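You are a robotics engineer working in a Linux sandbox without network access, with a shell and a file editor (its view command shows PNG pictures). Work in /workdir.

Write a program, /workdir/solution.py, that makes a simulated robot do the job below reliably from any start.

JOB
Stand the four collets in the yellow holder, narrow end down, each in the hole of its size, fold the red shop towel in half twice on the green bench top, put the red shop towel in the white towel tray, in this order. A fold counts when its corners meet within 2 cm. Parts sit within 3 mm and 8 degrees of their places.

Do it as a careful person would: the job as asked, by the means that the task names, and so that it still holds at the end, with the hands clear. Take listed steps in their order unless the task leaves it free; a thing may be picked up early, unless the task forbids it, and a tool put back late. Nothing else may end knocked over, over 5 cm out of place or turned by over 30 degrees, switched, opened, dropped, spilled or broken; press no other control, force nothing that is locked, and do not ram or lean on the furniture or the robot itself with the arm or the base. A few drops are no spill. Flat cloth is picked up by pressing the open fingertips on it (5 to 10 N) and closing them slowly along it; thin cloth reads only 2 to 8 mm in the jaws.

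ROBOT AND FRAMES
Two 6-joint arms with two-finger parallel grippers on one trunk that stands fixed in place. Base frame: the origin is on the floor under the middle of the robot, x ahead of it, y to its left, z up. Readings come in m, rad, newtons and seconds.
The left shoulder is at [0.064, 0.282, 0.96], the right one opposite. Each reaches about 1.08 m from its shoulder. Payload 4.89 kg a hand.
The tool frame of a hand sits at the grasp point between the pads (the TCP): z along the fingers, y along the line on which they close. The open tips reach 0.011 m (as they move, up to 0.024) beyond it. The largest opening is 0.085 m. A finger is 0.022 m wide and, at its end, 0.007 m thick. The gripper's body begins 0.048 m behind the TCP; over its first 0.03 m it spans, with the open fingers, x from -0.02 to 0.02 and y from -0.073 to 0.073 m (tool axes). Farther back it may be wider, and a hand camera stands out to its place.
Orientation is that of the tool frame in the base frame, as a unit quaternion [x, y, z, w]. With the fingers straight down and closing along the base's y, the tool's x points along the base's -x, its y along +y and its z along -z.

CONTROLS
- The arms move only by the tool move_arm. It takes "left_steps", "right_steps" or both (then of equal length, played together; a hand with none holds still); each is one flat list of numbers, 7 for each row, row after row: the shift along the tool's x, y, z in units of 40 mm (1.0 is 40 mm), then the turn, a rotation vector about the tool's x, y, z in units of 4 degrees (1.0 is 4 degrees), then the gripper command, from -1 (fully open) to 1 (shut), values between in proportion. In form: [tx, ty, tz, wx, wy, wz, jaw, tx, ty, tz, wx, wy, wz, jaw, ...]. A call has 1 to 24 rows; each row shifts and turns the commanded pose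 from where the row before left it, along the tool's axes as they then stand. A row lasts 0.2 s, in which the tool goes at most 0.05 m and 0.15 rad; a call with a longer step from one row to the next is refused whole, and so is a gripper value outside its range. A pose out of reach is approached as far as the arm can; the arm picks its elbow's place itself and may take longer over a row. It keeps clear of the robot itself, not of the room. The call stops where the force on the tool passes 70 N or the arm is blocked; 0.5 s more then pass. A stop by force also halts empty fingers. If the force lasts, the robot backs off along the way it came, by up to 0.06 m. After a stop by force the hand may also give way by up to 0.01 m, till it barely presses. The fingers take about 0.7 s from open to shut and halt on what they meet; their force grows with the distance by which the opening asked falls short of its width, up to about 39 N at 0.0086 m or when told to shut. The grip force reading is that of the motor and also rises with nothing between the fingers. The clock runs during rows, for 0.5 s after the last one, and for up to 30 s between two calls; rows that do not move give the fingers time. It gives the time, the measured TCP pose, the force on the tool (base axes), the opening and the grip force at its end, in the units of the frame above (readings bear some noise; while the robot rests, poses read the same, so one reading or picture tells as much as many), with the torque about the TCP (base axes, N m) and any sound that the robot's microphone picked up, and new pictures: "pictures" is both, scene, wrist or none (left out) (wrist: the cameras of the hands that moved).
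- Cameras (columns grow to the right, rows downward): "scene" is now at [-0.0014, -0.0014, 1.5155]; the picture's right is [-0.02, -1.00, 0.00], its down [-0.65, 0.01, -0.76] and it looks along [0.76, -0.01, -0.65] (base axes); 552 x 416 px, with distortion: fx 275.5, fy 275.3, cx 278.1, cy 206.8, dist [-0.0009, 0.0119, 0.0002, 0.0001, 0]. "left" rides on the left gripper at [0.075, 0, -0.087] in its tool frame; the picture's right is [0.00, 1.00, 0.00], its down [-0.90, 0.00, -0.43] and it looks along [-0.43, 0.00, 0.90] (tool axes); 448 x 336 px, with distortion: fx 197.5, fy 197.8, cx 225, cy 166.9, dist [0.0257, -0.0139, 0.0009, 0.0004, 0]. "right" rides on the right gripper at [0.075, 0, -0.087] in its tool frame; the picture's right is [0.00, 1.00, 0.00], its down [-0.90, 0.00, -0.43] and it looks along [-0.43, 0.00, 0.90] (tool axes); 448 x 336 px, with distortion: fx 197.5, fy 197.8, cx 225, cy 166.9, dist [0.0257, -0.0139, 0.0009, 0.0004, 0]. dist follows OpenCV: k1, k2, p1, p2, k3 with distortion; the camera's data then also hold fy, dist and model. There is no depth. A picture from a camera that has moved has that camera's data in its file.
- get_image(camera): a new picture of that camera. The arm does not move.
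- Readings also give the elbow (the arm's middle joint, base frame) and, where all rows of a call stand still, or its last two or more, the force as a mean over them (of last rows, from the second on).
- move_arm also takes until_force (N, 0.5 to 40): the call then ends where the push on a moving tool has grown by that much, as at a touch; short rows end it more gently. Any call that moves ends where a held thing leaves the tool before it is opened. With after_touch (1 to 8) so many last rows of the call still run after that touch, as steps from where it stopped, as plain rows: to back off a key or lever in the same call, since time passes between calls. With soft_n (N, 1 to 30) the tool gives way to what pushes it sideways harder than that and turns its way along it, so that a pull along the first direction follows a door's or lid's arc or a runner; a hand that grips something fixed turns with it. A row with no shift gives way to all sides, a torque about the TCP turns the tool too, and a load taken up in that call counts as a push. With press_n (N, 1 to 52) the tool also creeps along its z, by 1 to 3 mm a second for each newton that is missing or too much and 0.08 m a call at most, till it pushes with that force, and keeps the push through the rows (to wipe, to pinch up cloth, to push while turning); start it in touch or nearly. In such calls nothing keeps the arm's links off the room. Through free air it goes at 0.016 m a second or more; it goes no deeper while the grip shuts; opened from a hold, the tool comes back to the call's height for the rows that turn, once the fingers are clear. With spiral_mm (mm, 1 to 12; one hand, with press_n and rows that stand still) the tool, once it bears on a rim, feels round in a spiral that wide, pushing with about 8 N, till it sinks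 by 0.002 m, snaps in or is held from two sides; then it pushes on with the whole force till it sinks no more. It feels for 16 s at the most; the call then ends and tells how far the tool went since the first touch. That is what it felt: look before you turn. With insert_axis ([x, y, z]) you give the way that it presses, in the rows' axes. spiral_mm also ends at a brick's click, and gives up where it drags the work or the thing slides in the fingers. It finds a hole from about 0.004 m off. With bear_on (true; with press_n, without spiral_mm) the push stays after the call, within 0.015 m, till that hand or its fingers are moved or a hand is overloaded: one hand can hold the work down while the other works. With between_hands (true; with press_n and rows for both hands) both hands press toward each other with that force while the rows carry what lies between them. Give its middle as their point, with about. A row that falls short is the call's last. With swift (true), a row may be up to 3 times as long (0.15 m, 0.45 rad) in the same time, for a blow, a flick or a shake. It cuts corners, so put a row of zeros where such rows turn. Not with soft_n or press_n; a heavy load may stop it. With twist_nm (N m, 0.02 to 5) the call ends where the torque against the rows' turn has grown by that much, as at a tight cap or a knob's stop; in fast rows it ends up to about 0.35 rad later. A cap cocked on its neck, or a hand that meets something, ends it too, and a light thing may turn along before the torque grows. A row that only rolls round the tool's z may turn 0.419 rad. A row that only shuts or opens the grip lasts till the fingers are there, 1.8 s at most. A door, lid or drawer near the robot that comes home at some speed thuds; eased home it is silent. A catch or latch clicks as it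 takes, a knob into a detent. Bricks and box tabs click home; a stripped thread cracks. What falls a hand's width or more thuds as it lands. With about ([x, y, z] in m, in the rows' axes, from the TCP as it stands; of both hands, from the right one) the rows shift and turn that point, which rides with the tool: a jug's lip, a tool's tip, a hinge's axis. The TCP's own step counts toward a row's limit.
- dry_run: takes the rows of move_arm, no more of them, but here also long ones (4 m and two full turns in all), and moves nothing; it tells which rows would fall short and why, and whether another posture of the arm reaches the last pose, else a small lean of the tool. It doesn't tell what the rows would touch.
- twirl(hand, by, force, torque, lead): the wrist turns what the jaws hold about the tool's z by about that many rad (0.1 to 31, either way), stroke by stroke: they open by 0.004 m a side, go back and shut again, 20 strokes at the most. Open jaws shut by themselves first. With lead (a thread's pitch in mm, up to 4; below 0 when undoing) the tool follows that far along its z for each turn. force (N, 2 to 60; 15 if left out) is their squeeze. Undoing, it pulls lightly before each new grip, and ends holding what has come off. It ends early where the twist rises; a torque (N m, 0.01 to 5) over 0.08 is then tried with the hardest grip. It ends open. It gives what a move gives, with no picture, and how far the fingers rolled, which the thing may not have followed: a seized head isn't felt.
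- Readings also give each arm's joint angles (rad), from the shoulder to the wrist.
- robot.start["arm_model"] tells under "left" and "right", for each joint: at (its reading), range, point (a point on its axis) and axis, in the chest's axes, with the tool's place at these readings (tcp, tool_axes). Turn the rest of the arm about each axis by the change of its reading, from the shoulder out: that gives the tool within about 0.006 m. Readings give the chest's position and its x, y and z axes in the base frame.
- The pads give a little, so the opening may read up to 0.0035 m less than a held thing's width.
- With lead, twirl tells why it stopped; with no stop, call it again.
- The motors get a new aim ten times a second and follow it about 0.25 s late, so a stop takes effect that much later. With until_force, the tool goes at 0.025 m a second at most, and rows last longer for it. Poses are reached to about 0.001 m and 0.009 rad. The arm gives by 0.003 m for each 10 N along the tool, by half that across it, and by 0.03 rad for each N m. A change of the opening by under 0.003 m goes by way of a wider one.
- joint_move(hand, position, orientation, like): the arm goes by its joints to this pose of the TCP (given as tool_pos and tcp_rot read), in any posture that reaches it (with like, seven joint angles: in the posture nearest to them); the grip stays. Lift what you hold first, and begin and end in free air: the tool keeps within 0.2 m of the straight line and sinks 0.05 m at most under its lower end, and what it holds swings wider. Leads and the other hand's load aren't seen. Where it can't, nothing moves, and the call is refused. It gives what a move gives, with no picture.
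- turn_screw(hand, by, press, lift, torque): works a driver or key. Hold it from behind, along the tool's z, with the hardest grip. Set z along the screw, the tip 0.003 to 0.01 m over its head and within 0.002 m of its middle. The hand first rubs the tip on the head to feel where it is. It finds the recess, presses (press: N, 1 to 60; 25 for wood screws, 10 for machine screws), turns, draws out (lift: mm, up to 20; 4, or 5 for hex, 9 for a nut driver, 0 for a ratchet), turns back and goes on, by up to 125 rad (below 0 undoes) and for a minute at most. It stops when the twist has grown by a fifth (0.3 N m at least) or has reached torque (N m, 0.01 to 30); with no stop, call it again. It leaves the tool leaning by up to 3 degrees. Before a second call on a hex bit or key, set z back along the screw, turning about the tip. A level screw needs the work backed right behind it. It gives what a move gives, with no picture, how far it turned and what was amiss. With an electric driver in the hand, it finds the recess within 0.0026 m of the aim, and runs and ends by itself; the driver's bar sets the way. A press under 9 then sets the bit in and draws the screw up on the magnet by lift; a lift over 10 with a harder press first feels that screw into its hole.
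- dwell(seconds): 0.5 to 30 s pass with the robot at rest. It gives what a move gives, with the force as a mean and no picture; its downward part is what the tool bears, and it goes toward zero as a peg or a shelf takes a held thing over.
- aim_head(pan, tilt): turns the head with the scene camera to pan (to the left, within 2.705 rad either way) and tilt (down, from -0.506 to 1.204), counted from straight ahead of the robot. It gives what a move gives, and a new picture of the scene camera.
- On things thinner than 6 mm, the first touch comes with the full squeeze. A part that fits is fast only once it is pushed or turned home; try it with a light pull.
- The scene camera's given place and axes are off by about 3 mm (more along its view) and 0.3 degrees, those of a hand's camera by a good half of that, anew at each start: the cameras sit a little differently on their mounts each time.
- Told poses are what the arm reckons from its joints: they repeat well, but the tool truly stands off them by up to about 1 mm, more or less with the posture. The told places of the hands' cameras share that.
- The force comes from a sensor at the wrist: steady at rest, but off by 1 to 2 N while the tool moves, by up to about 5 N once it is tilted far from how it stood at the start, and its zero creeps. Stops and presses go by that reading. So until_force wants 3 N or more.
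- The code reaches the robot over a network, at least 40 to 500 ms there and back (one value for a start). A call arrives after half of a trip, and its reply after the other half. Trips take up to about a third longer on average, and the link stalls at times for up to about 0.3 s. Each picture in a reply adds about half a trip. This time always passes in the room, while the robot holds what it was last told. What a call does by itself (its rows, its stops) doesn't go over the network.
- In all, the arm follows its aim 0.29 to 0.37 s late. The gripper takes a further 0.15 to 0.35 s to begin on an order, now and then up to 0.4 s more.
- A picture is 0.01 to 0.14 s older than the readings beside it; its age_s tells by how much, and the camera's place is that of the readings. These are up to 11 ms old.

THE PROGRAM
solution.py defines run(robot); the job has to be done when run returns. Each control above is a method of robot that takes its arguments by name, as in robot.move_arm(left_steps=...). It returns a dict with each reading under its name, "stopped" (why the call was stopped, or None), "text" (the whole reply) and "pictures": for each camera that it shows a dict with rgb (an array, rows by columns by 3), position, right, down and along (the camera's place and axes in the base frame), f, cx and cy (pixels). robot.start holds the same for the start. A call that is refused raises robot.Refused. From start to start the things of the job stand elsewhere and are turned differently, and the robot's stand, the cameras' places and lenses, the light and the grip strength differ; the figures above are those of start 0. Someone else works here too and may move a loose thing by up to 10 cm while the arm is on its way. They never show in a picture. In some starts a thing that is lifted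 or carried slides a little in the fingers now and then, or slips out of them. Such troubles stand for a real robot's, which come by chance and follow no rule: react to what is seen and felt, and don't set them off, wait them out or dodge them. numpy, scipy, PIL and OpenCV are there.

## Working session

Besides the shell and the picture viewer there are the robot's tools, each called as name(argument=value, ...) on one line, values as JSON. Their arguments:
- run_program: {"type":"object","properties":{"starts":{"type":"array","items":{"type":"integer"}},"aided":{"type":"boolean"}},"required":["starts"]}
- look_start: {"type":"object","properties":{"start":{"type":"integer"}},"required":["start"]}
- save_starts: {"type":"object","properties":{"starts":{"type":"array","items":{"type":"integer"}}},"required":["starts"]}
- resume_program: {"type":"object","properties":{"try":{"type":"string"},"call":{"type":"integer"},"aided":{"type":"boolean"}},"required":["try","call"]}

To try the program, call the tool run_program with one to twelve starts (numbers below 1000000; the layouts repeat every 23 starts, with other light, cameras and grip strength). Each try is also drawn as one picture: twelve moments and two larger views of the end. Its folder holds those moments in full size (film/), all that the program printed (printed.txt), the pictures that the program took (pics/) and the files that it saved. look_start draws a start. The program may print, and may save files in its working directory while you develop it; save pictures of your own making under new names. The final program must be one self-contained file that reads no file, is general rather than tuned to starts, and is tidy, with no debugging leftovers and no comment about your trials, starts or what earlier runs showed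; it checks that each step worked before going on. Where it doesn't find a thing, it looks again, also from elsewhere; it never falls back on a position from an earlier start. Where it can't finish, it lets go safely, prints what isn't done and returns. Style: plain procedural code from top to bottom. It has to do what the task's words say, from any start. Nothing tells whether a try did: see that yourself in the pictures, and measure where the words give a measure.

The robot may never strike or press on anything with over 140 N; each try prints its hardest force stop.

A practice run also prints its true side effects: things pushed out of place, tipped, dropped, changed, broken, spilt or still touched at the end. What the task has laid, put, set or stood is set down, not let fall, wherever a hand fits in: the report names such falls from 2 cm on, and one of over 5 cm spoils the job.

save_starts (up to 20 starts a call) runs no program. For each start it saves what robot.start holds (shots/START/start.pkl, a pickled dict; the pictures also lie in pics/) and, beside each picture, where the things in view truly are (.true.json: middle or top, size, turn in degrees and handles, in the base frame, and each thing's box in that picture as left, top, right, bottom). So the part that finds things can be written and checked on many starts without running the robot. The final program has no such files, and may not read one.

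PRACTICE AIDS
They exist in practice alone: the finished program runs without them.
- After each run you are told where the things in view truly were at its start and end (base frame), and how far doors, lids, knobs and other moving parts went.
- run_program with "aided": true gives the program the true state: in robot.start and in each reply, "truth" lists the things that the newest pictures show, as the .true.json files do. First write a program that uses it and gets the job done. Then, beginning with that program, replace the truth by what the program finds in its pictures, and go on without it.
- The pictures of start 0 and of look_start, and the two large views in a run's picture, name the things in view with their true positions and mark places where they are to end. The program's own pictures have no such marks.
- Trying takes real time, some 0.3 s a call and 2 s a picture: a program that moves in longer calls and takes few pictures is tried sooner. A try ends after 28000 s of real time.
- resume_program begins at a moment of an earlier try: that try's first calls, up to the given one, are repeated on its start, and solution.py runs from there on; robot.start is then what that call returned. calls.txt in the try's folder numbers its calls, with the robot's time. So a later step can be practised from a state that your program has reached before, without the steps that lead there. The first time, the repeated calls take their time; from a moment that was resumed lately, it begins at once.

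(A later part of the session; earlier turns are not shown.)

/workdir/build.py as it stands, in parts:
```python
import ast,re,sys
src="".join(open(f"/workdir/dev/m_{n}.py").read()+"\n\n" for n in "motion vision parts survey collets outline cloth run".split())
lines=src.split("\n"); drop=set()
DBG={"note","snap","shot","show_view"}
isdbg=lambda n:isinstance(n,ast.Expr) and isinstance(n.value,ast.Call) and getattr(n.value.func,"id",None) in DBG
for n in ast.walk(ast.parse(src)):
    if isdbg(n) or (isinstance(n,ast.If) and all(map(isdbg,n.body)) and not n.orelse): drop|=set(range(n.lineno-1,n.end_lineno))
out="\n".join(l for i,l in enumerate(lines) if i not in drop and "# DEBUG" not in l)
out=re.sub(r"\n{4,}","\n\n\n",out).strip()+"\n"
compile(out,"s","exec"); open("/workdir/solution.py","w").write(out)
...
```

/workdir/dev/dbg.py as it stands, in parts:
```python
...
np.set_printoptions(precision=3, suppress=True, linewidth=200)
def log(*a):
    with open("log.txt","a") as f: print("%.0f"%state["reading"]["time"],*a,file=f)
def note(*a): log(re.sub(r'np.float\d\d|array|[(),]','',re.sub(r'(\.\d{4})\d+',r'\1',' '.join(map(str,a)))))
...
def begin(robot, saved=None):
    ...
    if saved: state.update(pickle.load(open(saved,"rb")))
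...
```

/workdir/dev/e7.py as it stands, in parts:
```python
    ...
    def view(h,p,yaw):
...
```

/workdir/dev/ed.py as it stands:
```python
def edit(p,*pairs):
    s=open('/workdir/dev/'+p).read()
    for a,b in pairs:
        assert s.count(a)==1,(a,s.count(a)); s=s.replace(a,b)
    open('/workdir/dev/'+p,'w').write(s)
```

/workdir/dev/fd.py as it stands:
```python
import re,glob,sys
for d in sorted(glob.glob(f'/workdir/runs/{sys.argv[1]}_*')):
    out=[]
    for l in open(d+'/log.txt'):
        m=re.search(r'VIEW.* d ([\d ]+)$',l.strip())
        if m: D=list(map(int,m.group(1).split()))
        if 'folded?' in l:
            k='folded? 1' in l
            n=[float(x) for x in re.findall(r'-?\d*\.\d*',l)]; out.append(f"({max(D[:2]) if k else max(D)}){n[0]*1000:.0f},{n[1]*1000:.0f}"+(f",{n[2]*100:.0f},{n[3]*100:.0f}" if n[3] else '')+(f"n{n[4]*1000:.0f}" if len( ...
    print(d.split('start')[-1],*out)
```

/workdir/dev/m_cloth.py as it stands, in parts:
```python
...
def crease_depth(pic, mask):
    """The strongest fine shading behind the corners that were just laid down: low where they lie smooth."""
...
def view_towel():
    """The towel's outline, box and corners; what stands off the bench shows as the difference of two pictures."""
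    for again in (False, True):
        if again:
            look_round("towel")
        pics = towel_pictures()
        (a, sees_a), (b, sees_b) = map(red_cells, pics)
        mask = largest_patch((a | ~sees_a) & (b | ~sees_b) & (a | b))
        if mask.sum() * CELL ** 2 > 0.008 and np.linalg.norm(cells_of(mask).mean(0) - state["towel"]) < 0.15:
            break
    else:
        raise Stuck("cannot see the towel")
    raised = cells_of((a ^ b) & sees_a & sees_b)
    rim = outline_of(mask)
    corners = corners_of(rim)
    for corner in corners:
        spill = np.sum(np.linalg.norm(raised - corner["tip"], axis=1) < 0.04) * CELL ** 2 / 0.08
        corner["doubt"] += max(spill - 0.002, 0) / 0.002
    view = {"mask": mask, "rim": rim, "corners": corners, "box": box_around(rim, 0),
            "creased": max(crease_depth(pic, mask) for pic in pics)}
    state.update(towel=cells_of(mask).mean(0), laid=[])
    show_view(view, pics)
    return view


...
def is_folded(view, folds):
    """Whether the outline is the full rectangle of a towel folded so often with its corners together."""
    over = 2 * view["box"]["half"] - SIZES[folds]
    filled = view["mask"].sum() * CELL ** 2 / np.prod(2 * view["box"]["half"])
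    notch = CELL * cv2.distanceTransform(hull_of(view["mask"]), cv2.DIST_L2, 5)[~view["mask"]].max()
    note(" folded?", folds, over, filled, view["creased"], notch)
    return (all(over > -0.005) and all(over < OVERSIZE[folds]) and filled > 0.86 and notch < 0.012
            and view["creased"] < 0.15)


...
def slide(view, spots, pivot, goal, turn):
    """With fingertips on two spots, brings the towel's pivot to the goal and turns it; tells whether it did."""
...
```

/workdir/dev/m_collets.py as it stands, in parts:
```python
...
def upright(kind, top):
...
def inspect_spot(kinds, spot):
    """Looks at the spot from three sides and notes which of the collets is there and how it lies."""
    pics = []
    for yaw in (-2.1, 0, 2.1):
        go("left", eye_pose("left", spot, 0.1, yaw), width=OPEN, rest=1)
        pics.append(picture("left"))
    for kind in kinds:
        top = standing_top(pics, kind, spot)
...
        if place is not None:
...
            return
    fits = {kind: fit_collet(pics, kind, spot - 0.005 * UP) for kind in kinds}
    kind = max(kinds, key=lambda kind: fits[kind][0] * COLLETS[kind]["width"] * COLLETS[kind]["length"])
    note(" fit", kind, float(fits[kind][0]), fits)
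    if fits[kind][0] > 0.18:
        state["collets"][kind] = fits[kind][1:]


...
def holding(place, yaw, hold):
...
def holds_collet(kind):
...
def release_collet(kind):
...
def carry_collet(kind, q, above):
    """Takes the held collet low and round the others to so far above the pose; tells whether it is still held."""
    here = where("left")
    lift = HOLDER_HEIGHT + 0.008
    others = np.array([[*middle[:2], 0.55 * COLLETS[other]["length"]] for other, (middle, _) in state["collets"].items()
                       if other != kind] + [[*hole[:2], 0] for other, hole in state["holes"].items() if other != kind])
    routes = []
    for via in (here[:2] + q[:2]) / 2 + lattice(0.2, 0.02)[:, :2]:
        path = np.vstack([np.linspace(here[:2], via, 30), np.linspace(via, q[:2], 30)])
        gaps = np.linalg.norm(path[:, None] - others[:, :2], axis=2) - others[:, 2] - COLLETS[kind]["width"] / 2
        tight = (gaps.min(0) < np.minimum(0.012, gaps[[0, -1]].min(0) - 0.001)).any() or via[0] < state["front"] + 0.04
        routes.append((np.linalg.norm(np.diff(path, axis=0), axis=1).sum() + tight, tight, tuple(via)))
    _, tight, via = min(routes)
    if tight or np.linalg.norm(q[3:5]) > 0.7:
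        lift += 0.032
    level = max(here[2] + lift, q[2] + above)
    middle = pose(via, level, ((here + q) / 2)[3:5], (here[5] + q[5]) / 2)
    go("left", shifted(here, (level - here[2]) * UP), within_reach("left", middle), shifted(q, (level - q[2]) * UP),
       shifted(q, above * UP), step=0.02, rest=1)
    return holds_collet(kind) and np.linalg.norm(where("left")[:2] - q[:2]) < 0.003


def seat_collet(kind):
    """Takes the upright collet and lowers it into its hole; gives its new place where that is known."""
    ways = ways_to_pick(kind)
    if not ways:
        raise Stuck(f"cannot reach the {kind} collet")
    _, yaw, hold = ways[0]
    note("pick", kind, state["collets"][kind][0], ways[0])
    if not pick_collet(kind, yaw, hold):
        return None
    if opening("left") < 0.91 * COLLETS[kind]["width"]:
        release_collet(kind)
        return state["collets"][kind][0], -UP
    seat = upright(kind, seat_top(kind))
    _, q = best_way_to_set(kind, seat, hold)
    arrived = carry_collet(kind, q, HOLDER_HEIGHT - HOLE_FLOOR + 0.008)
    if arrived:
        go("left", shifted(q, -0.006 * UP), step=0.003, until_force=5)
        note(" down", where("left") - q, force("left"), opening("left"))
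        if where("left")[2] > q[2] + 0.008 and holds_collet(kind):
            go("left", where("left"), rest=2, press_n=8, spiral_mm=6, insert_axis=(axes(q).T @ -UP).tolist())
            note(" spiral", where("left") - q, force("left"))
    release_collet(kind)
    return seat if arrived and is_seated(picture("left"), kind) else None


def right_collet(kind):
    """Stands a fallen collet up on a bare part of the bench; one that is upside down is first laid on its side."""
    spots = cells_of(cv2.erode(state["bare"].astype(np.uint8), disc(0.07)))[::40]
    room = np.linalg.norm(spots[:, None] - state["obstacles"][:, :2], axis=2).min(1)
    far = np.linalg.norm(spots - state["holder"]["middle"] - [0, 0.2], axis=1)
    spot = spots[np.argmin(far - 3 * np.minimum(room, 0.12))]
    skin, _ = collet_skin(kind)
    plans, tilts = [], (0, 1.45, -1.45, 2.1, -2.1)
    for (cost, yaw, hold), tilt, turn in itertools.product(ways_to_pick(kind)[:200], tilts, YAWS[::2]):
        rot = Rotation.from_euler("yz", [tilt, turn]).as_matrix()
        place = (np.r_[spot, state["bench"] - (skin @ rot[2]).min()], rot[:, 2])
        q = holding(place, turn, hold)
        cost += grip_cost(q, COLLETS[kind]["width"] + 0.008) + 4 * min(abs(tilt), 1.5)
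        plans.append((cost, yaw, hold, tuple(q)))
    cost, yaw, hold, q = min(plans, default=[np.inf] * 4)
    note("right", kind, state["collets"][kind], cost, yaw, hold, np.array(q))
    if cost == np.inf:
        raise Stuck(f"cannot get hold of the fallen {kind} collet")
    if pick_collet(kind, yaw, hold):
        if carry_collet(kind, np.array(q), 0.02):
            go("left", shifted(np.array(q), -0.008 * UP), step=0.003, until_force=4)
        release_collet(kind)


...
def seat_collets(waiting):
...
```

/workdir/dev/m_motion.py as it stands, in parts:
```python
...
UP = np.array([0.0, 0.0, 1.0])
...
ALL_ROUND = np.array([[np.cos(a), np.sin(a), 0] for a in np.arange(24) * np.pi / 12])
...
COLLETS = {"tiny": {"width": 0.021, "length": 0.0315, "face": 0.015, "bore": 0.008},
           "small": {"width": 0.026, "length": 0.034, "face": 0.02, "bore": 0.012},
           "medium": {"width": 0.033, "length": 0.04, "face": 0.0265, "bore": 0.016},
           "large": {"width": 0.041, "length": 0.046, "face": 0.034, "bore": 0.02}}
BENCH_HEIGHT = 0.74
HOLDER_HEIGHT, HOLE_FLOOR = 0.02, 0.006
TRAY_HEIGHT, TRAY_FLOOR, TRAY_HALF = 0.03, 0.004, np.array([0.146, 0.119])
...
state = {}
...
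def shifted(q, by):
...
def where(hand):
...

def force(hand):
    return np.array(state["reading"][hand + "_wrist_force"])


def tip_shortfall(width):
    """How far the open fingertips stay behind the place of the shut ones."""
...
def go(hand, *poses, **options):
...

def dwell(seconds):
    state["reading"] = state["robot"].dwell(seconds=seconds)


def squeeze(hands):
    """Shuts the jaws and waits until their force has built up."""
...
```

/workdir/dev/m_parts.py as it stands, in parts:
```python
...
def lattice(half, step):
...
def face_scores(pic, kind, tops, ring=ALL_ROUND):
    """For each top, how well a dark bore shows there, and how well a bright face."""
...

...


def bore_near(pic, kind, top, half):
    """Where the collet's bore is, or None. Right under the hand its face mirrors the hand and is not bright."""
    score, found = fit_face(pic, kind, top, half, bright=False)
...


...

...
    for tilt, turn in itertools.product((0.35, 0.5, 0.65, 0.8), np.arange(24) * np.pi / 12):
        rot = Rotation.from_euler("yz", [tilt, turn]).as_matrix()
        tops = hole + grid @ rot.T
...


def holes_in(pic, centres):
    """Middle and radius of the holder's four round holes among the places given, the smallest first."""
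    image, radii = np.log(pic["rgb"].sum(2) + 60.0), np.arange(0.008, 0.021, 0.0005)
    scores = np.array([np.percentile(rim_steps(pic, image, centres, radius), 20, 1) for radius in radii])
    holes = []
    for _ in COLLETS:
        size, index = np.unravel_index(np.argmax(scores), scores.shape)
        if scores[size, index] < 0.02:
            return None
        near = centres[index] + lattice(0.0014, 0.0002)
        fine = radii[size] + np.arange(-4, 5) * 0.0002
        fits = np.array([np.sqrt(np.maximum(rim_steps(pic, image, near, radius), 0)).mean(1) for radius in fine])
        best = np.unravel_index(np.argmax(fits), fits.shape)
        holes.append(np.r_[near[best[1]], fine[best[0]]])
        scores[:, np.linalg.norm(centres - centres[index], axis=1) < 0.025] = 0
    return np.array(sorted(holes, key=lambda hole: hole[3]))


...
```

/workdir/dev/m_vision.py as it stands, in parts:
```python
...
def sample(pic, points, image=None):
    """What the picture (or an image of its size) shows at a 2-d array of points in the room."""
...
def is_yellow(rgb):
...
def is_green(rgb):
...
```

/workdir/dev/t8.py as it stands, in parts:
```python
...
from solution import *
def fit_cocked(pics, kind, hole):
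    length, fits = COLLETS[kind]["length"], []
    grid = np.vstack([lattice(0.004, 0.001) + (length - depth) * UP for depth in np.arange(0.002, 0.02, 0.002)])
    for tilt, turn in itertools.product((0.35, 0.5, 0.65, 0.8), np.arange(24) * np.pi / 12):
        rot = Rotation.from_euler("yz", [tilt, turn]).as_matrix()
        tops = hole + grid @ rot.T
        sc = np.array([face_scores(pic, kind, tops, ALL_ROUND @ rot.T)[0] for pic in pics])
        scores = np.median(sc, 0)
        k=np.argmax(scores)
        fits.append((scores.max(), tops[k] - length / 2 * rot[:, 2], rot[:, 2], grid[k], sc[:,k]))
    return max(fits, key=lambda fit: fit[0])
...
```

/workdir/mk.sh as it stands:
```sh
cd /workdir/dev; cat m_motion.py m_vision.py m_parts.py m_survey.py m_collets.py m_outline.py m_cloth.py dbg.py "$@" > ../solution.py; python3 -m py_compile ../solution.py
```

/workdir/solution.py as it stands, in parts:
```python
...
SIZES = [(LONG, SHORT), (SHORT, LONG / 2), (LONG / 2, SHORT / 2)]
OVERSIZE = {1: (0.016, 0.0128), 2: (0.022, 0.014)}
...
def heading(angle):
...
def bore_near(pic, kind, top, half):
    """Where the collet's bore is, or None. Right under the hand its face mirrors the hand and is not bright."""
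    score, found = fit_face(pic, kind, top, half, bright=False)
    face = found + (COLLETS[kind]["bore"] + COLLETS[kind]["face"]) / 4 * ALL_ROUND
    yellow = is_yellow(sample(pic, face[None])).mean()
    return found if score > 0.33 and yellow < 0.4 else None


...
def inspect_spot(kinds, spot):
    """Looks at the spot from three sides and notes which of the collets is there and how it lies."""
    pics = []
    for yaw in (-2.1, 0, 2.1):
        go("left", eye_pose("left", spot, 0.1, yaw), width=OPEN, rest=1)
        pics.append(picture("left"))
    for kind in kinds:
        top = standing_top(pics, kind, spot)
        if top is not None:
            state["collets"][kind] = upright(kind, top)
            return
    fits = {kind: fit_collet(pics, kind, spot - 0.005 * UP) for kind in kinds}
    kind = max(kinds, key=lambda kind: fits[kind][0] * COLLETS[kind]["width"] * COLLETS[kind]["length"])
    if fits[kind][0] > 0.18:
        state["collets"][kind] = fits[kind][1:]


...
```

```bash
cd /workdir/dev && python3 - <<'E'
from ed import edit
s=open('m_parts.py').read()
old=s[s.index('def fit_cocked'):s.index('def holes_in')]
edit('m_parts.py',(old,'''def cocked_collet(pics, kind):
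    """Middle and axis of the collet if it sticks aslant in its hole, wide end up; otherwise None."""
    hole, length, fits = state["holes"][kind][:3], COLLETS[kind]["length"], []
    grid = np.vstack([lattice(0.004, 0.001) + (length - depth) * UP for depth in np.arange(0.002, 0.015, 0.002)])
    for tilt, turn in itertools.product((0.35, 0.5, 0.65, 0.8), np.arange(24) * np.pi / 12):
        rot = Rotation.from_euler("yz", [tilt, turn]).as_matrix()
        tops = hole + grid @ rot.T
        scores = np.median([face_scores(pic, kind, tops, ALL_ROUND @ rot.T)[0] for pic in pics], 0)
        fits.append((scores.max(), tops[np.argmax(scores)], rot))
    score, top, rot = max(fits, key=lambda fit: fit[0])
    yellow = np.median([yellow_share(pic, kind, top, ALL_ROUND @ rot.T) for pic in pics])
    note(" cocked", kind, float(score), top, rot[:, 2], yellow)
    return (top - length / 2 * rot[:, 2], rot[:, 2]) if score > 0.15 and yellow < 0.4 else None


'''),
('''def bore_near(pic''','''def yellow_share(pic, kind, top, ring=ALL_ROUND):
    """How much of a collet's face at this place shows the holder's yellow instead of steel."""
    face = top + (COLLETS[kind]["bore"] + COLLETS[kind]["face"]) / 4 * ring
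    return is_yellow(sample(pic, face[None])).mean()


def bore_near(pic'''),
('''    face = found + (COLLETS[kind]["bore"] + COLLETS[kind]["face"]) / 4 * ALL_ROUND
    yellow = is_yellow(sample(pic, face[None])).mean()
    note(" bore", kind, float(score), found - top, yellow)
    return found if score > 0.33 and yellow < 0.4 else None''','''    note(" bore", kind, float(score), found - top, yellow_share(pic, kind, found))
    return found if score > 0.33 and yellow_share(pic, kind, found) < 0.4 else None'''))
edit('m_collets.py',('''        if top is not None:
            state["collets"][kind] = upright(kind, top)
            return
''','''        place = None if top is None else upright(kind, top)
        if place is None and np.linalg.norm(spot[:2] - state["holes"][kind][:2]) < 0.03:
            place = cocked_collet(pics, kind)
        if place is not None:
            state["collets"][kind] = place
            return
'''))
E
cat m_survey.py; awk '$2>132 && $2<165' ../runs/054_start57/calls.txt | cut -c1-150; ls e*.py | tail -30
```

```text
# ---------------------------------------------------------------- the bench and what stands on it

def hull_of(mask):
    hull = np.zeros(mask.shape, np.uint8)
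    if mask.any():
        cv2.fillConvexPoly(hull, cv2.convexHull(cv2.findNonZero(mask.astype(np.uint8))), 1)
    return hull


def box_around(points, height):
    """Middle, long axis and half sizes of the smallest box round the points."""
    corners = cv2.boxPoints(cv2.minAreaRect(points.astype(np.float32))).astype(float)
    sides = sorted((corners[1] - corners[0], corners[2] - corners[1]), key=np.linalg.norm, reverse=True)
    return {"middle": corners.mean(0), "axis": unit(sides[0]) * (1 if sides[0][0] > 0 else -1), "height": height,
            "half": np.linalg.norm(sides, axis=1) / 2}


def box_points(box, step, inset=0.0):
    """A grid over the box's top, and which of its points lie on the rim."""
    a, b = np.meshgrid(*(np.linspace(-half, half, int(2 * half / step) + 2) for half in box["half"] - inset))
    flat = box["middle"] + np.outer(a, box["axis"]) + np.outer(b, across(box["axis"]))
    rim = (abs(a) > a.max() - 1e-6) | (abs(b) > b.max() - 1e-6)
    return np.c_[flat, np.full(len(flat), state["bench"] + box["height"])], rim.ravel()


def outside_box(box, points):
    """How far the points lie outside the box, seen from above; less than zero inside."""
    over = abs((np.asarray(points)[..., :2] - box["middle"]) @ np.c_[box["axis"], across(box["axis"])]) - box["half"]
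    return np.linalg.norm(np.maximum(over, 0), axis=-1) + np.minimum(over.max(-1), 0)


def solid_patch(mask):
    return largest_patch(cv2.morphologyEx(largest_patch(mask).astype(np.uint8), cv2.MORPH_OPEN, disc(0.012)))


def read_scene(pic):
    """The bench's front, the holder, the tray and the towel's middle, as far as the head's picture shows them."""
    colours, seen = chart(pic, state["bench"] + TRAY_HEIGHT)
    green = is_green(colours) & seen
    if green.sum() < 5000:
        return {}
    plain = np.median(colours[green], 0)
    green = solid_patch(green & (colours[..., 1] > 0.75 * plain[1]))
    bench = (hull_of(green) > 0) & seen
    bright = (colours[..., ::2] > 1.3 * plain[::2]).all(2)
    yellow = is_yellow(colours)
    holder, tray, towel = (cells_of(solid_patch(mask & bench))
                           for mask in (yellow, bright & ~yellow & ~is_green(colours), is_red(colours) & ~bright))
    found = {}
    if green.any():
        found.update(front=np.percentile(cells_of(green)[:, 0], 1) + 0.02, top=bench, bare=green)
    if len(holder) * CELL ** 2 > 0.008:
        found["holder"] = box_around(holder, HOLDER_HEIGHT)
    if len(tray) * CELL ** 2 > 0.04:
        found["tray"] = box_around(tray, TRAY_HEIGHT)
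    if len(towel):
        found["towel"] = towel.mean(0)
    return found


def look_round(*wanted):
    """With the arms out of the way, the head looks until it has seen the things named."""
    park(HANDS)
    found = {}
    for pan, tilt in ((0, 0.72), (-0.4, 0.7), (0.4, 0.7), (0, 0.95)):
        state["reading"] = state["robot"].aim_head(pan=pan, tilt=tilt)
        found = {**read_scene(state["reading"]["pictures"]["scene"]), **found}
        if all(name in found for name in wanted):
            state.update({name: found[name] for name in wanted})
            return
    raise Stuck("cannot see the " + ", the ".join(name for name in wanted if name not in found))


def note_obstacles(but=None):
    """Balls along the rims of holder and tray and over the collets."""
    balls = []
    for name in ("holder", "tray"):
        points, rim = box_points(state[name], 0.008, 0.004)
        balls += [np.r_[point - 0.004 * UP, 0.004] for point in points[rim]]
    for kind, (middle, axis) in state["collets"].items():
        radius, length = COLLETS[kind]["width"] / 2, COLLETS[kind]["length"]
        balls += [np.r_[middle + part * length * axis, radius] for part in (0.25, -0.1) if kind != but]
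    state["obstacles"] = np.array(balls)


def eye_pose(hand, xy, height, yaw):
    """A pose whose fingers point at the place from so high above the bench."""
    q = within_reach(hand, pose(xy, state["bench"] + height, yaw=yaw))
    return within_reach(hand, shifted(q, -0.5 * height * q[3:5]))


def measure_bench():
    """Touches the bench beside the holder for its height and looks at its front edge from close by."""
    y = state["holder"]["middle"][1] - 0.15
    go("left", eye_pose("left", (state["front"], y), 0.12, -np.pi / 2), width=OPEN, rest=1)
    pic = picture("left")
    colours, seen = chart(pic, state["bench"])
    room = cv2.distanceTransform((is_green(cv2.GaussianBlur(colours, (0, 0), 1)) & seen).astype(np.uint8), cv2.DIST_L2, 3)
    room[chart_points(0)[..., 0] > state["front"] + 0.15] = 0
    spot = pose(cells_of(room == room.max())[0], state["bench"], yaw=-np.pi / 2)
    go("left", shifted(spot, 0.1 * UP), shifted(spot, 0.04 * UP), width=0.02, rest=1)
    if not go("left", shifted(spot, -0.04 * UP), step=0.0025, until_force=4):
        raise Stuck("cannot feel the bench")
    note("touch", where("left"), force("left"))
    state["bench"] = where("left")[2] + tip_shortfall(0.02)
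    go("left", shifted(where("left"), 0.1 * UP))
    xs = state["front"] + np.arange(-0.06, 0.06, 0.0005)
    strip = sample(pic, np.array([[[x, y + dy, state["bench"]] for x in xs] for dy in np.arange(0, 0.1, 0.002)]))
    r, g, b = np.median(shares(strip), 1)
    state["front"] = xs[np.argmax(ndimage.gaussian_filter1d(2 * g - r - b, 4, order=1))]


def view_holes(hand, height, shift, yaw):
    """Where a hand's camera sees the holes, and how those places hang on an error in its own; None if it sees none."""
    holder = state["holder"]
    go(hand, eye_pose(hand, holder["middle"] + shift * holder["axis"], HOLDER_HEIGHT + height, yaw), width=OPEN, rest=1)
    pic = picture(hand)
    holes, own = holes_in(pic, box_points(holder, 0.0015, 0.01)[0]), camera_axes(pic).T
    if holes is None:
        return None
    return holes[:, :3], [own - np.outer(sight / sight[2], own[2]) for sight in holes[:, :3] - pic["position"]]


def measure_holes():
    """Looks at the holes from four places; what brings those views together is the left camera's error."""
    holder = state["holder"]
    for height in (0.065, 0.08, 0.1):
        views = [view_holes("left", height, 0.035 * end, bearing(holder["axis"]) + side * np.pi / 2)
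                 for side, end in ((1, -1), (1, 1), (-1, 1), (-1, -1))]
        if all(views) and np.ptp([view[0] for view in views], axis=0).max() < 0.015:
            break
    else:
        raise Stuck("cannot see the holder's four holes")
    seen, moves = map(np.array, zip(*views))
    error = np.linalg.pinv((moves - moves.mean(0)).reshape(-1, 3)) @ (seen - seen.mean(0)).ravel()
    holes = (seen - moves @ error).mean(0)
    note("camera", error, (seen - moves @ error).std(0).max(), holes[:, :2].ravel())
    line = (holes[-1] - holes[0])[:2]
    holder.update(middle=holes[0, :2] + line / 2, axis=unit(line) * np.sign(line @ holder["axis"]))
    state["holes"], state["camera error"]["left"] = dict(zip(COLLETS, holes)), error


def match_right_camera():
    """Takes the right camera's error from where it sees the holes."""
    park(["left"])
    view = view_holes("right", 0.1, 0, -2.2)
    if view:
        off, moves = (view[0] - list(state["holes"].values())).ravel(), np.vstack(view[1])
        error = np.linalg.pinv(moves) @ off
        note("camera", error, abs(moves @ error - off).max(), where("right"))
        if abs(moves @ error - off).max() < 0.0015:
            state["camera error"]["right"] = error


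def tray_from_above(pic, tray):
    """The tray's box by its far and its long sides, or None; its near side may show against the floor."""
    colours, seen = chart(pic, state["bench"] + TRAY_HEIGHT)
    seen &= chart_points(0)[..., 0] > state["front"] + 0.025
    off = outside_box(tray, chart_points(0))
    zones = seen & (off < -0.04), seen & (off > 0.02) & (off < 0.04)
    if not all(zone.any() for zone in zones):
        return None
    tint = np.log((colours[..., 0] + 10) / (colours[..., 1] + 10))
    inner, outer = (np.median(tint[zone]) for zone in zones)
    white = seen & (off < 0.025) & (abs(tint - inner) < 0.6 * (inner - outer))
    points = cells_of(solid_patch(cv2.morphologyEx(white.astype(np.uint8), cv2.MORPH_CLOSE, disc(0.006))))
    box = box_around(points, TRAY_HEIGHT) if len(points) else None
    if box is None or (abs(box["half"] - TRAY_HALF) > [0.015, 0.005]).any():
        return None
    return {**box, "middle": box["middle"] + box["axis"] * (box["half"] - TRAY_HALF)[0], "half": TRAY_HALF}


def measure_tray():
    """Takes the tray's place from two opposite views above it, and the lane that is free between tray and holder."""
    tray, views = state["tray"], []
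    for turn in (-np.pi / 2, np.pi / 2):
        go("right", eye_pose("right", tray["middle"], 0.24, bearing(tray["axis"]) + turn), width=OPEN, rest=1)
        views.append(tray_from_above(picture("right"), tray))
    note("tray", [view and view["middle"] for view in views])
    if all(view is not None for view in views):
        tray.update({key: (views[0][key] + views[1][key]) / 2 for key in tray})
    low = box_points(tray, 0.02)[0][:, 1].max()
    high = box_points(state["holder"], 0.02)[0][:, 1].min()
    spare = max((high - low) / 2 - 0.215, 0)
    state["lane"] = (low + high) / 2 + np.clip(-(low + high) / 2, -spare, spare)
    note_obstacles()


def follow_tray():
    """With the right hand above it, puts the tray's box where both cameras show bench all round and none inside."""
    tray = state["tray"]
    way = unit(tray["middle"] - [0.75, state["lane"] + 0.1])
    go("left", within_reach("left", pose(tray["middle"] - 0.33 * way, state["bench"] + 0.25, 0.6 * way, bearing(way))),
       width=OPEN, rest=1)
    green = np.any([bare_cells(picture(hand), state["bench"] + TRAY_HEIGHT) for hand in HANDS], 0).astype(np.float32)
    far = ~cells_near(tray["middle"], 0.13)
    around = tray["middle"] - np.moveaxis(np.mgrid[-140:141, -140:141], 0, -1) * CELL
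    fits = []
    for turn in np.radians(np.arange(-30, 31, 3)):
        axis = heading(bearing(tray["axis"]) + turn)
        off = outside_box({**tray, "axis": axis}, around)
        score = cv2.filter2D(green, -1, ((off > 0) & (off < 0.015)) - 3.0 * (off < 0))
        score[far] = -np.inf
        fits.append((score.max(), cells_of(score == score.max())[0], axis))
    _, middle, axis = max(fits, key=lambda fit: fit[0])
    note("follow", middle - tray["middle"], bearing(axis) - bearing(tray["axis"]), _)
    if np.linalg.norm(middle - tray["middle"]) > 0.012 or axis @ tray["axis"] < 0.99:
        tray.update(middle=middle, axis=axis)
        note_obstacles()


def survey():
    look_round("front", "top", "bare", "holder", "tray", "towel")
    measure_bench()
    measure_holes()
    match_right_camera()
    measure_tray()
    park(["right"])
62 132.8 s move_arm
63 134.8 s move_arm
64 138.2 s move_arm
65 139.5 s move_arm
66 157.0 s move_arm
67 159.4 s move_arm
68 160.7 s move_arm
69 162.8 s move_arm
70 163.2 s get_image
e1.py
e10.py
e11.py
e12.py
e13.py
e14.py
e15.py
e16.py
e17.py
e18.py
e19.py
e2.py
e20.py
e21.py
e22.py
e23.py
e24.py
e3.py
e4.py
e5.py
e6.py
e7.py
e8.py
e9.py
ed.py
```

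```bash
cd /workdir/dev && python3 - <<'E'
from ed import edit
edit('m_collets.py',
('    lift = HOLDER_HEIGHT + 0.008\n',''),
('''    if tight or np.linalg.norm(q[3:5]) > 0.7:
        lift += 0.032
    level = max(here[2] + lift, q[2] + above)
''','''    hurdle = COLLETS["large"]["length"] if tight or np.linalg.norm(q[3:5]) > 0.7 else HOLDER_HEIGHT
    level = max(here[2] + hurdle + CLEARANCE, q[2] + above)
'''),
('''def seat_collet(kind):''','''def set_down(kind, q):
    """Lowers the held collet onto the bench at the pose and lets go of it."""
    if carry_collet(kind, q, 0.02):
        go("left", shifted(q, -0.008 * UP), step=0.003, until_force=4)
    release_collet(kind)


def seat_collet(kind):'''),
('HOLDER_HEIGHT - HOLE_FLOOR + 0.008)','HOLDER_HEIGHT - HOLE_FLOOR + CLEARANCE)'),
('''            note(" spiral", where("left") - q, force("left"))
''','''            note(" spiral", where("left") - q, force("left"))
        if where("left")[2] > q[2] + 0.011 and holds_collet(kind):
            set_down(kind, holding(state["collets"][kind], yaw, hold))
            return None
'''),
('''        if carry_collet(kind, np.array(q), 0.02):
            go("left", shifted(np.array(q), -0.008 * UP), step=0.003, until_force=4)
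        release_collet(kind)
''','''        set_down(kind, np.array(q))
'''))
edit('m_motion.py',('HOLDER_HEIGHT, HOLE_FLOOR = 0.02, 0.006','HOLDER_HEIGHT, HOLE_FLOOR, CLEARANCE = 0.02, 0.006, 0.013'),
('''def force(hand):
    return np.array(state["reading"][hand + "_wrist_force"])


''',''),
('''def dwell(seconds):
    state["reading"] = state["robot"].dwell(seconds=seconds)


''',''))
edit('dbg.py',('def log(*a):','''def force(hand): return np.array(state["reading"][hand + "_wrist_force"])
def dwell(seconds): state["reading"] = state["robot"].dwell(seconds=seconds)
def log(*a):'''))
edit('m_survey.py',('''    room = cv2.distanceTransform((is_green(cv2.GaussianBlur(colours, (0, 0), 1)) & seen).astype(np.uint8), cv2.DIST_L2, 3)
''','''    bare = is_green(cv2.GaussianBlur(colours, (0, 0), 1)) & seen
    room = cv2.distanceTransform(bare.astype(np.uint8), cv2.DIST_L2, 3)
'''))
E
sed -n 286,302p m_cloth.py
cat > e25.py <<'E'
def run(robot):
    begin(robot, SAVED)
    state["collets"]={k:v for k,v in state["collets"].items() if k in("tiny","small")}
    state["collets"]["large"]=(np.array([0.909,0.329,0.764]),UP)
    seat_collets(["medium","large"])
    note("DONE")
E
cd ..; sh ex.sh e25.py 'SAVED="/workdir/runs/054_start57/state_01.pkl"'; python3 dev/fd.py 054 | cut -c1-260
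```

```text
def line_up_folded(view):
    """Gives the near ends of the folded towel once it lies lengthwise in the lane, or turns it towards that."""
    middle, axis, half = (view["box"][key] for key in ("middle", "axis", "half"))
    goal, turn = np.array([state["front"] + 0.04 + half[0], state["lane"]]), -bearing(axis)
    if abs(turn) < 0.12 and np.linalg.norm(middle - goal) < 0.025:
        ends = [middle - (half[0] - 0.002) * axis + side * (half[1] - 0.002) * across(axis) for side in (1, -1)]
        return [next((corner["tip"] for corner in view["corners"] if np.linalg.norm(corner["tip"] - end) < 0.012), end)
                for end in ends]
    if abs(turn) > 1.1:
        turn = (-0.8 if state["folds"] == 1 else 0.8) * state["open side"]
    slide(view, [middle + side * 0.75 * half[1] * heading(np.pi / 2 - turn / 2) for side in (1, -1)], middle, goal, turn)
    return None


# ---------------------------------------------------------------- taking the towel at the bench's edge
51 (13)6,7,96,2n4 (12)6,8n6 (13)4,8n3 (10)17,5,94,3n3 (10)16,5n3 (11)9,6n4 (14)14,5,96,3n3
55 (5)3,8,96,5n4 (6)2,5n3 (5)5,3n3 (14)15,5,97,2n3 (13)14,7n4 (12)11,6n4 (11)15,3,97,2n3
57 (8)5,5,97,2n3 (8)3,6n3 (8)1,9n3 (8)14,1,96,2n3 (7)16,1n3 (7)9,4n3 (12)13,4,97,2n4
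58 (7)6,8,96,6n4 (8)5,9n5 (7)5,8n3 (15)11,5,97,3n3 (14)10,3n2 (13)11,4n3 (8)16,7,97,2n3
59 (11)2,7,98,3n4 (9)4,6n4 (9)5,5n4 (10)11,0,98,5n2 (9)12,1n3 (9)12,1n3 (16)14,5,98,2n2
60 (6)-1,6,98,3n3 (6)0,4n3 (6)3,3n4 (11)11,4,97,3n3 (11)12,4n2 (11)10,4n4 (8)12,2,96,2n3
61 (10)8,9,96,5n6 (10)9,8n4 (10)2,10n6 (14)15,2,96,6n6 (14)14,3n4 (15)10,5n6 (15)15,5,95,2n4
62 (11)4,8,98,3n3 (11)8,9n4 (12)2,13n9 (13)12,2,95,7n3 (13)11,2n2 (12)10,1n2 (13)14,4,97,2n3
63 (5)2,8,98,3n3 (4)4,6n3 (5)6,4n4 (9)13,4,97,2n4 (9)10,5n3 (8)10,4n3 (9)13,4,97,2n4
64 (10)7,8,96,2n4 (9)7,8n4 (9)5,8n4 (9)15,5,94,4n3 (10)15,2n2 (12)13,4n3 (12)13,6,98,2n3
65 (6)4,6,97,2n6 (6)5,7n5 (5)4,4n3 (8)11,3,97,2n3 (7)11,2n2 (7)9,4n4 (9)13,6,97,2n3
66 (9)7,6,96,2n4 (9)5,6n2 (9)2,7n4 (8)13,3,95,3n3 (8)14,2n2 (9)10,3n3 (10)11,4,97,2n3
```

resume_program(try="054_start57", call=69, aided=true)

```text
start 57: the program ran to its end; ended at 350 s after 78 calls; force stops 0; side effects: none; picture: runs/055_start57/film.png
truly, at the start (base frame, m): large collet middle [0.909, 0.33, 0.763], turned 59.0 degrees; medium collet middle [0.836, 0.376, 0.76], turned 121.0 degrees; small collet middle [0.801, 0.317, 0.757], turned 170.0 degrees; tiny collet middle [0.668, 0.4, 0.756], turned -8.0 degrees; red shop towel middle [0.848, -0.044, 0.757], its own corners [[0.829, -0.102, 0.741], [0.929, -0.153, 0.776], [0.929, -0.051, 0.741], [0.777, 0.004, 0.744]], 29% lying open; green bench top top [0.97, -0.05, 0.74], turned -90.0 degrees; white towel tray top [0.918, -0.455, 0.744], turned -66.0 degrees
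truly, at the end (base frame, m): large collet middle [0.875, 0.25, 0.769], turned 14.0 degrees; medium collet middle [0.82, 0.25, 0.766], turned -175.0 degrees; small collet middle [0.767, 0.251, 0.763], turned -101.0 degrees; tiny collet middle [0.721, 0.251, 0.762], turned -9.0 degrees; red shop towel middle [0.848, -0.044, 0.757], its own corners [[0.829, -0.102, 0.741], [0.929, -0.153, 0.776], [0.929, -0.051, 0.741], [0.777, 0.004, 0.744]], 29% lying open; green bench top top [0.97, -0.05, 0.74], turned -90.0 degrees; white towel tray top [0.918, -0.455, 0.744], turned -66.0 degrees
```

```bash
cd /workdir; grep -v " bore " runs/055_start57/log.txt | cut -c1-200; grep -n "slide\|VIEW\|folded" runs/054_start62/log.txt | cut -c1-200 | sed -n 1,40p
```

```text
182  fit medium -0.0691 {'medium': -0.0691 [0.798 0.063 0.76 ] [-0.12  -0.415 -0.902]}
202  fit medium 0.0400 {'medium': 0.0400 [0.764 0.246 0.753] [0.287 0.542 0.79 ]}
222  fit medium -0.0378 {'medium': -0.0378 [0.756 0.266 0.76 ] [-0.143  0.414 -0.899]}
244  fit medium -0.0400 {'medium': -0.0400 [ 0.91  -0.057  0.76 ] [-0.281  0.002 -0.96 ]}
265  cocked medium 0.2358 [0.803 0.237 0.785] [-0.621 -0.359  0.697] 0.3333
265 right medium [0.815 0.245 0.771] [-0.621 -0.359  0.697] 2.4372 0.5235 -0.5999 0.01 0.013 [ 0.788  0.448  0.76  -0.6    0.     0.   ]
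278  grip 0.0318 23.8 [ 0.4 -1.   0.1]
296 pick medium [0.799 0.451 0.761] 0.0 0.0 0.0 0.01 0.013
309  grip 0.0326 23.4 [ 0.2 -0.4  0.5]
316  down [ 0.     0.    -0.     0.003 -0.001  0.005] [0.  0.1 1.3] 0.0318
322 pick large [0.909 0.329 0.764] 0.0785 0.7853 0.0 0.0115 0.013
333  grip 0.0396 23.5 [0.  0.2 0.5]
340  down [-0.     0.    -0.    -0.006 -0.002 -0.002] [-0.3  0.3 -1.4] 0.0396
350 DONE
35:191 VIEW 01 call 87 area 0.24 [308. 141.] 900,-118,1 1020,-142,35 942,-122,42 754,26,1 d 205 81 127 243 59 316
36:209 slide [[-0.102  0.021  0.     0.     0.     0.408]] [0.0012]
37:215 VIEW 02 call 97 area 0.39 [405. 190.] 898,-118,1 1037,-127,24 895,-38,29 650,33,2 d 290 168 141 257 85 419
38:233 slide [[-0.08   0.002  0.     0.     0.     0.041]] [0.0017]
41:285 VIEW 03 call 122 area 0.84 [392. 293.] 778,-243,16 631,3,1 914,82,1 951,-51,3 d 259 294 287 138 353 325
42:305 slide [[-0.006  0.074  0.     0.     0.    -0.529] [-0.101  0.048  0.     0.     0.    -0.529]] [0.0011 0.0013]
43:311 VIEW 04 call 133 area 0.86 [389. 295.] 648,-184,1 637,109,1 926,80,1 900,-75,2 d 275 290 293 157 383 321
44:330 slide [[-0.053  0.     0.     0.     0.    -0.04 ] [-0.062 -0.     0.     0.     0.    -0.04 ]] [0.0015 0.0015]
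55:390 VIEW 05 call 171 area 0.52 [297. 209.] 645,-186,3 637,105,3 632,108,1 634,-188,1 d 11 6 291 296 294 293
56:390  folded? 1 [0.004 0.008] 0.9800 0.0293 0.003
57:408 slide [[0.002 0.005 0.    0.    0.    0.8  ] [0.124 0.005 0.    0.    0.    0.8  ]] [0.0022 0.0023]
58:413 VIEW 06 call 182 area 0.51 [301. 210.] 839,-202,3 627,-1,3 621,-3,1 833,-211,1 d 11 7 292 297 295 294
59:413  folded? 1 [0.008 0.009] 0.9620 0.0 0.0042
60:430 slide [[-0.058  0.001  0.     0.     0.     0.778] [0.061 0.001 0.    0.    0.    0.778]] [0.0057 0.0028]
61:434 VIEW 07 call 193 area 0.51 [295. 214.] 946,-120,3 653,-126,3 650,-132,1 949,-131,1 d 12 7 293 299 296 296
62:434  folded? 1 [0.002 0.013] 0.9556 0.0 0.009
63:451 slide [[-0.068 -0.006  0.     0.     0.     0.005] [-0.067 -0.006  0.     0.     0.     0.005]] [0.0022 0.0028]
74:497 VIEW 08 call 227 area 0.26 [213. 149.] 837,-135,3 839,-141,4 839,-147,6 839,-146,1 d 11 6 6 5 13 6
75:497  folded? 2 [0.012 0.002] 0.9549 0.0732 0.003
76:515 slide [[ 0.034  0.011  0.    -0.117 -0.    -0.8  ] [-0.053  0.011  0.     0.117  0.    -0.8  ]] [0.0049 0.0061]
77:519 VIEW 09 call 238 area 0.26 [212. 149.] 742,-149,3 740,-155,4 735,-159,6 736,-158,1 d 11 7 6 5 13 6
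78:519  folded? 2 [0.011 0.002] 0.9570 0.0 0.0021
79:537 slide [[ 0.042 -0.     0.    -0.116 -0.    -0.794] [-0.044 -0.     0.     0.116  0.    -0.794]] [0.0085 0.0065]
80:541 VIEW 10 call 249 area 0.26 [211. 148.] 665,-105,3 660,-108,4 653,-106,5 654,-108,1 d 12 7 6 5 12 7
81:541  folded? 2 [0.01  0.001] 0.9636 0.0 0.0015
82:558 slide [[-0.028  0.     0.    -0.091 -0.    -0.617] [-0.095  0.     0.     0.091  0.    -0.617]] [0.0088 0.0063]
91:652 VIEW 11 call 291 area 0.27 [215. 150.] 802,-437,7 797,-436,8 791,-433,8 791,-443,5 d 13 7 5 10 12 10
92:652  folded? 2 [0.014 0.004] 0.9689 0.0239 0.003
```

```bash
cd /workdir/dev && python3 - <<'E'
from ed import edit
edit('m_parts.py',('score > 0.15 and yellow < 0.4','score > 0.15 and yellow < 0.6'))
edit('m_collets.py',('state["holes"][kind][:2]) < 0.03:','state["holes"][kind][:2]) < 0.06:'))
edit('m_cloth.py',('''    slide(view, [middle + side * 0.75 * half[1] * heading(np.pi / 2 - turn / 2) for side in (1, -1)], middle, goal, turn)
''','''    spots = [middle + side * 0.75 * half[1] * heading(np.pi / 2 - turn / 2) for side in (1, -1)]
    slide(view, spots, middle, goal, turn)
'''),
('''    """Whether the outline is the full rectangle of a towel folded so often with its corners together."""
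    over = 2 * view["box"]["half"] - SIZES[folds]
''','''    """Whether the outline is the full rectangle of a towel folded so often with its corners together.

    Sliding skews the outline a little, so the narrow limits hold only for a towel that has just been laid down.
    """
    over = 2 * view["box"]["half"] - SIZES[folds]
    limits = np.add(OVERSIZE[folds], 0 if view["just laid"] else 0.004)
'''),
('''    return (all(over > -0.005) and all(over < OVERSIZE[folds]) and filled > 0.86 and notch < 0.012
            and view["creased"] < 0.15)
''','''    return all(over > -0.005) and all(over < limits) and filled > 0.86 and notch < 0.012 and view["creased"] < 0.15
'''),
('''            "creased": max(crease_depth(pic, mask) for pic in pics)}''','''            "just laid": bool(state["laid"]), "creased": max(crease_depth(pic, mask) for pic in pics)}'''))
E
cd ..; python3 build.py; python3 -m pyflakes solution.py 2>/dev/null; python3 - <<'E'
import ast,collections
src=open('/workdir/solution.py').read(); t=ast.parse(src)
names=collections.Counter(n.id for n in ast.walk(t) if isinstance(n,ast.Name) and isinstance(n.ctx,ast.Load))
for n in t.body:
    if isinstance(n,(ast.FunctionDef,ast.ClassDef)) and not names[n.name]: print('unused',n.name)
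    if isinstance(n,ast.Assign):
        for m in ast.walk(n.targets[0]):
            if isinstance(m,ast.Name) and not names[m.id]: print('unused',m.id)
for f in [n for n in t.body if isinstance(n,ast.FunctionDef)]:
    st={m.id for m in ast.walk(f) if isinstance(m,ast.Name) and isinstance(m.ctx,ast.Store)}|{a.arg for a in f.args.args}
    ld={m.id for m in ast.walk(f) if isinstance(m,ast.Name) and isinstance(m.ctx,ast.Load)}
    if st-ld-{'_'}: print(f.name,st-ld-{'_'})
import builtins
defined={n.id for n in ast.walk(t) if isinstance(n,ast.Name) and isinstance(n.ctx,ast.Store)}|{n.name for n in ast.walk(t) if isinstance(n,(ast.FunctionDef,ast.ClassDef))}|{n.arg for n in ast.walk(t) if isinstance(n,ast.arg)}|set(dir(builtins))
print(set(names)-defined)
E
cat dev/m_vision.py
```

```text
1593 lines; long: []
{'itertools', 'np', 'cv2', 'trouble', 'optimize', 'Rotation', 'ndimage'}

# ---------------------------------------------------------------- pictures

def project(pic, points):
    rel = np.asarray(points, float) - pic["position"]
    depth = np.maximum(rel @ pic["along"], 1e-3)
    x, y = rel @ pic["right"] / depth, rel @ pic["down"] / depth
    k1, k2, p1, p2, k3 = pic["dist"]
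    r2 = np.minimum(x * x + y * y, 2.6)
    gain = 1 + r2 * (k1 + r2 * (k2 + r2 * k3))
    u = x * gain + 2 * p1 * x * y + p2 * (r2 + 2 * x * x)
    v = y * gain + p1 * (r2 + 2 * y * y) + 2 * p2 * x * y
    pixels = np.stack([pic["cx"] + pic["f"] * u, pic["cy"] + pic["fy"] * v], -1)
    return np.where((x * x + y * y < 9)[..., None], pixels, -1000.0)


def rays(pic, pixels):
    lens = np.array([[pic["f"], 0, pic["cx"]], [0, pic["fy"], pic["cy"]], [0, 0, 1]])
    flat = cv2.undistortPoints(np.asarray(pixels, float).reshape(-1, 1, 2), lens, np.asarray(pic["dist"], float))
    return flat[:, 0] @ np.array([pic["right"], pic["down"]]) + pic["along"]


def on_plane(pic, pixels, z):
    ways = rays(pic, pixels)
    return (pic["position"] + ways * ((z - pic["position"][2]) / np.minimum(ways[:, 2:], -1e-3)))[:, :2]


def sample(pic, points, image=None):
    """What the picture (or an image of its size) shows at a 2-d array of points in the room."""
    image = pic["rgb"] if image is None else image
    return cv2.remap(np.asarray(image, np.float32), project(pic, points).astype(np.float32), None, cv2.INTER_LINEAR)


def past_fingers(pic):
    """The pixels that the fingers leave free in the picture of a hand's camera; all pixels in the head's."""
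    free = np.ones(pic["rgb"].shape[:2], np.uint8)
    if "opening" in pic:
        outline = FINGER_SHUT + (FINGER_OPEN - FINGER_SHUT) * pic["opening"] / OPEN
        for side in (1, -1):
            cv2.fillPoly(free, [(outline * [side, 1] * pic["f"] + [pic["cx"], pic["cy"]]).astype(np.int32)], 0)
    return free


def chart_points(z):
    rows, cols = np.mgrid[:CHART_SHAPE[0], :CHART_SHAPE[1]]
    return np.dstack([CHART_CORNER[0] - rows * CELL, CHART_CORNER[1] - cols * CELL, np.full(rows.shape, z)])


def cells_near(xy, radius):
    return np.linalg.norm(chart_points(0)[..., :2] - xy, axis=2) < radius


def to_cells(xy):
    return ((CHART_CORNER - np.asarray(xy)[..., :2]) / CELL)[..., ::-1]


def from_cells(cells):
    return CHART_CORNER - np.asarray(cells, float)[..., ::-1] * CELL


def chart(pic, z):
    """The picture as seen from straight above on the level z, and where it shows that level."""
    pixels = project(pic, chart_points(z)).astype(np.float32)
    both = cv2.remap(np.dstack([pic["rgb"], past_fingers(pic)]).astype(np.float32), pixels, None, cv2.INTER_LINEAR)
    return both[..., :3], both[..., 3] > 0.99


def shares(rgb):
    rgb = np.asarray(rgb, np.float32)
    return np.moveaxis(rgb / (rgb.sum(-1, keepdims=True) + 20), -1, 0)


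def is_red(rgb):
    r, g, b = shares(rgb)
    return (r - g > 0.065) & (g - b < 0.04 + 0.3 * (r - g))


def is_yellow(rgb):
    r, g, b = shares(rgb)
    return (b < 0.72 * g) & (r > 0.88 * g) & (r < 1.4 * g) & (g > 0.3)


def is_green(rgb):
    r, g, b = shares(rgb)
    return (g - r > 0.025) & (g - b > 0.01) & (2 * g - r - b > 0.09)


def bare_cells(pic, z):
    """Where a hand's camera sees the bench through the level z; the fingers mirror its green, but darkly."""
    colours, seen = chart(pic, z)
    green = is_green(pic["rgb"])
    plain = np.percentile(pic["rgb"][green][:, 1], 80) if green.any() else 255
    return is_green(colours) & seen & (colours[..., 1] > 0.6 * plain)


def disc(radius):
    size = 2 * int(round(radius / CELL)) + 1
    return cv2.getStructuringElement(cv2.MORPH_ELLIPSE, (size, size))


def largest_patch(mask):
    labels, count = ndimage.label(mask)
    if count == 0:
        return np.zeros(mask.shape, bool)
    return ndimage.binary_fill_holes(labels == 1 + np.argmax(np.bincount(labels.ravel())[1:]))


def cells_of(mask):
    return from_cells(np.argwhere(mask)[:, ::-1])
```

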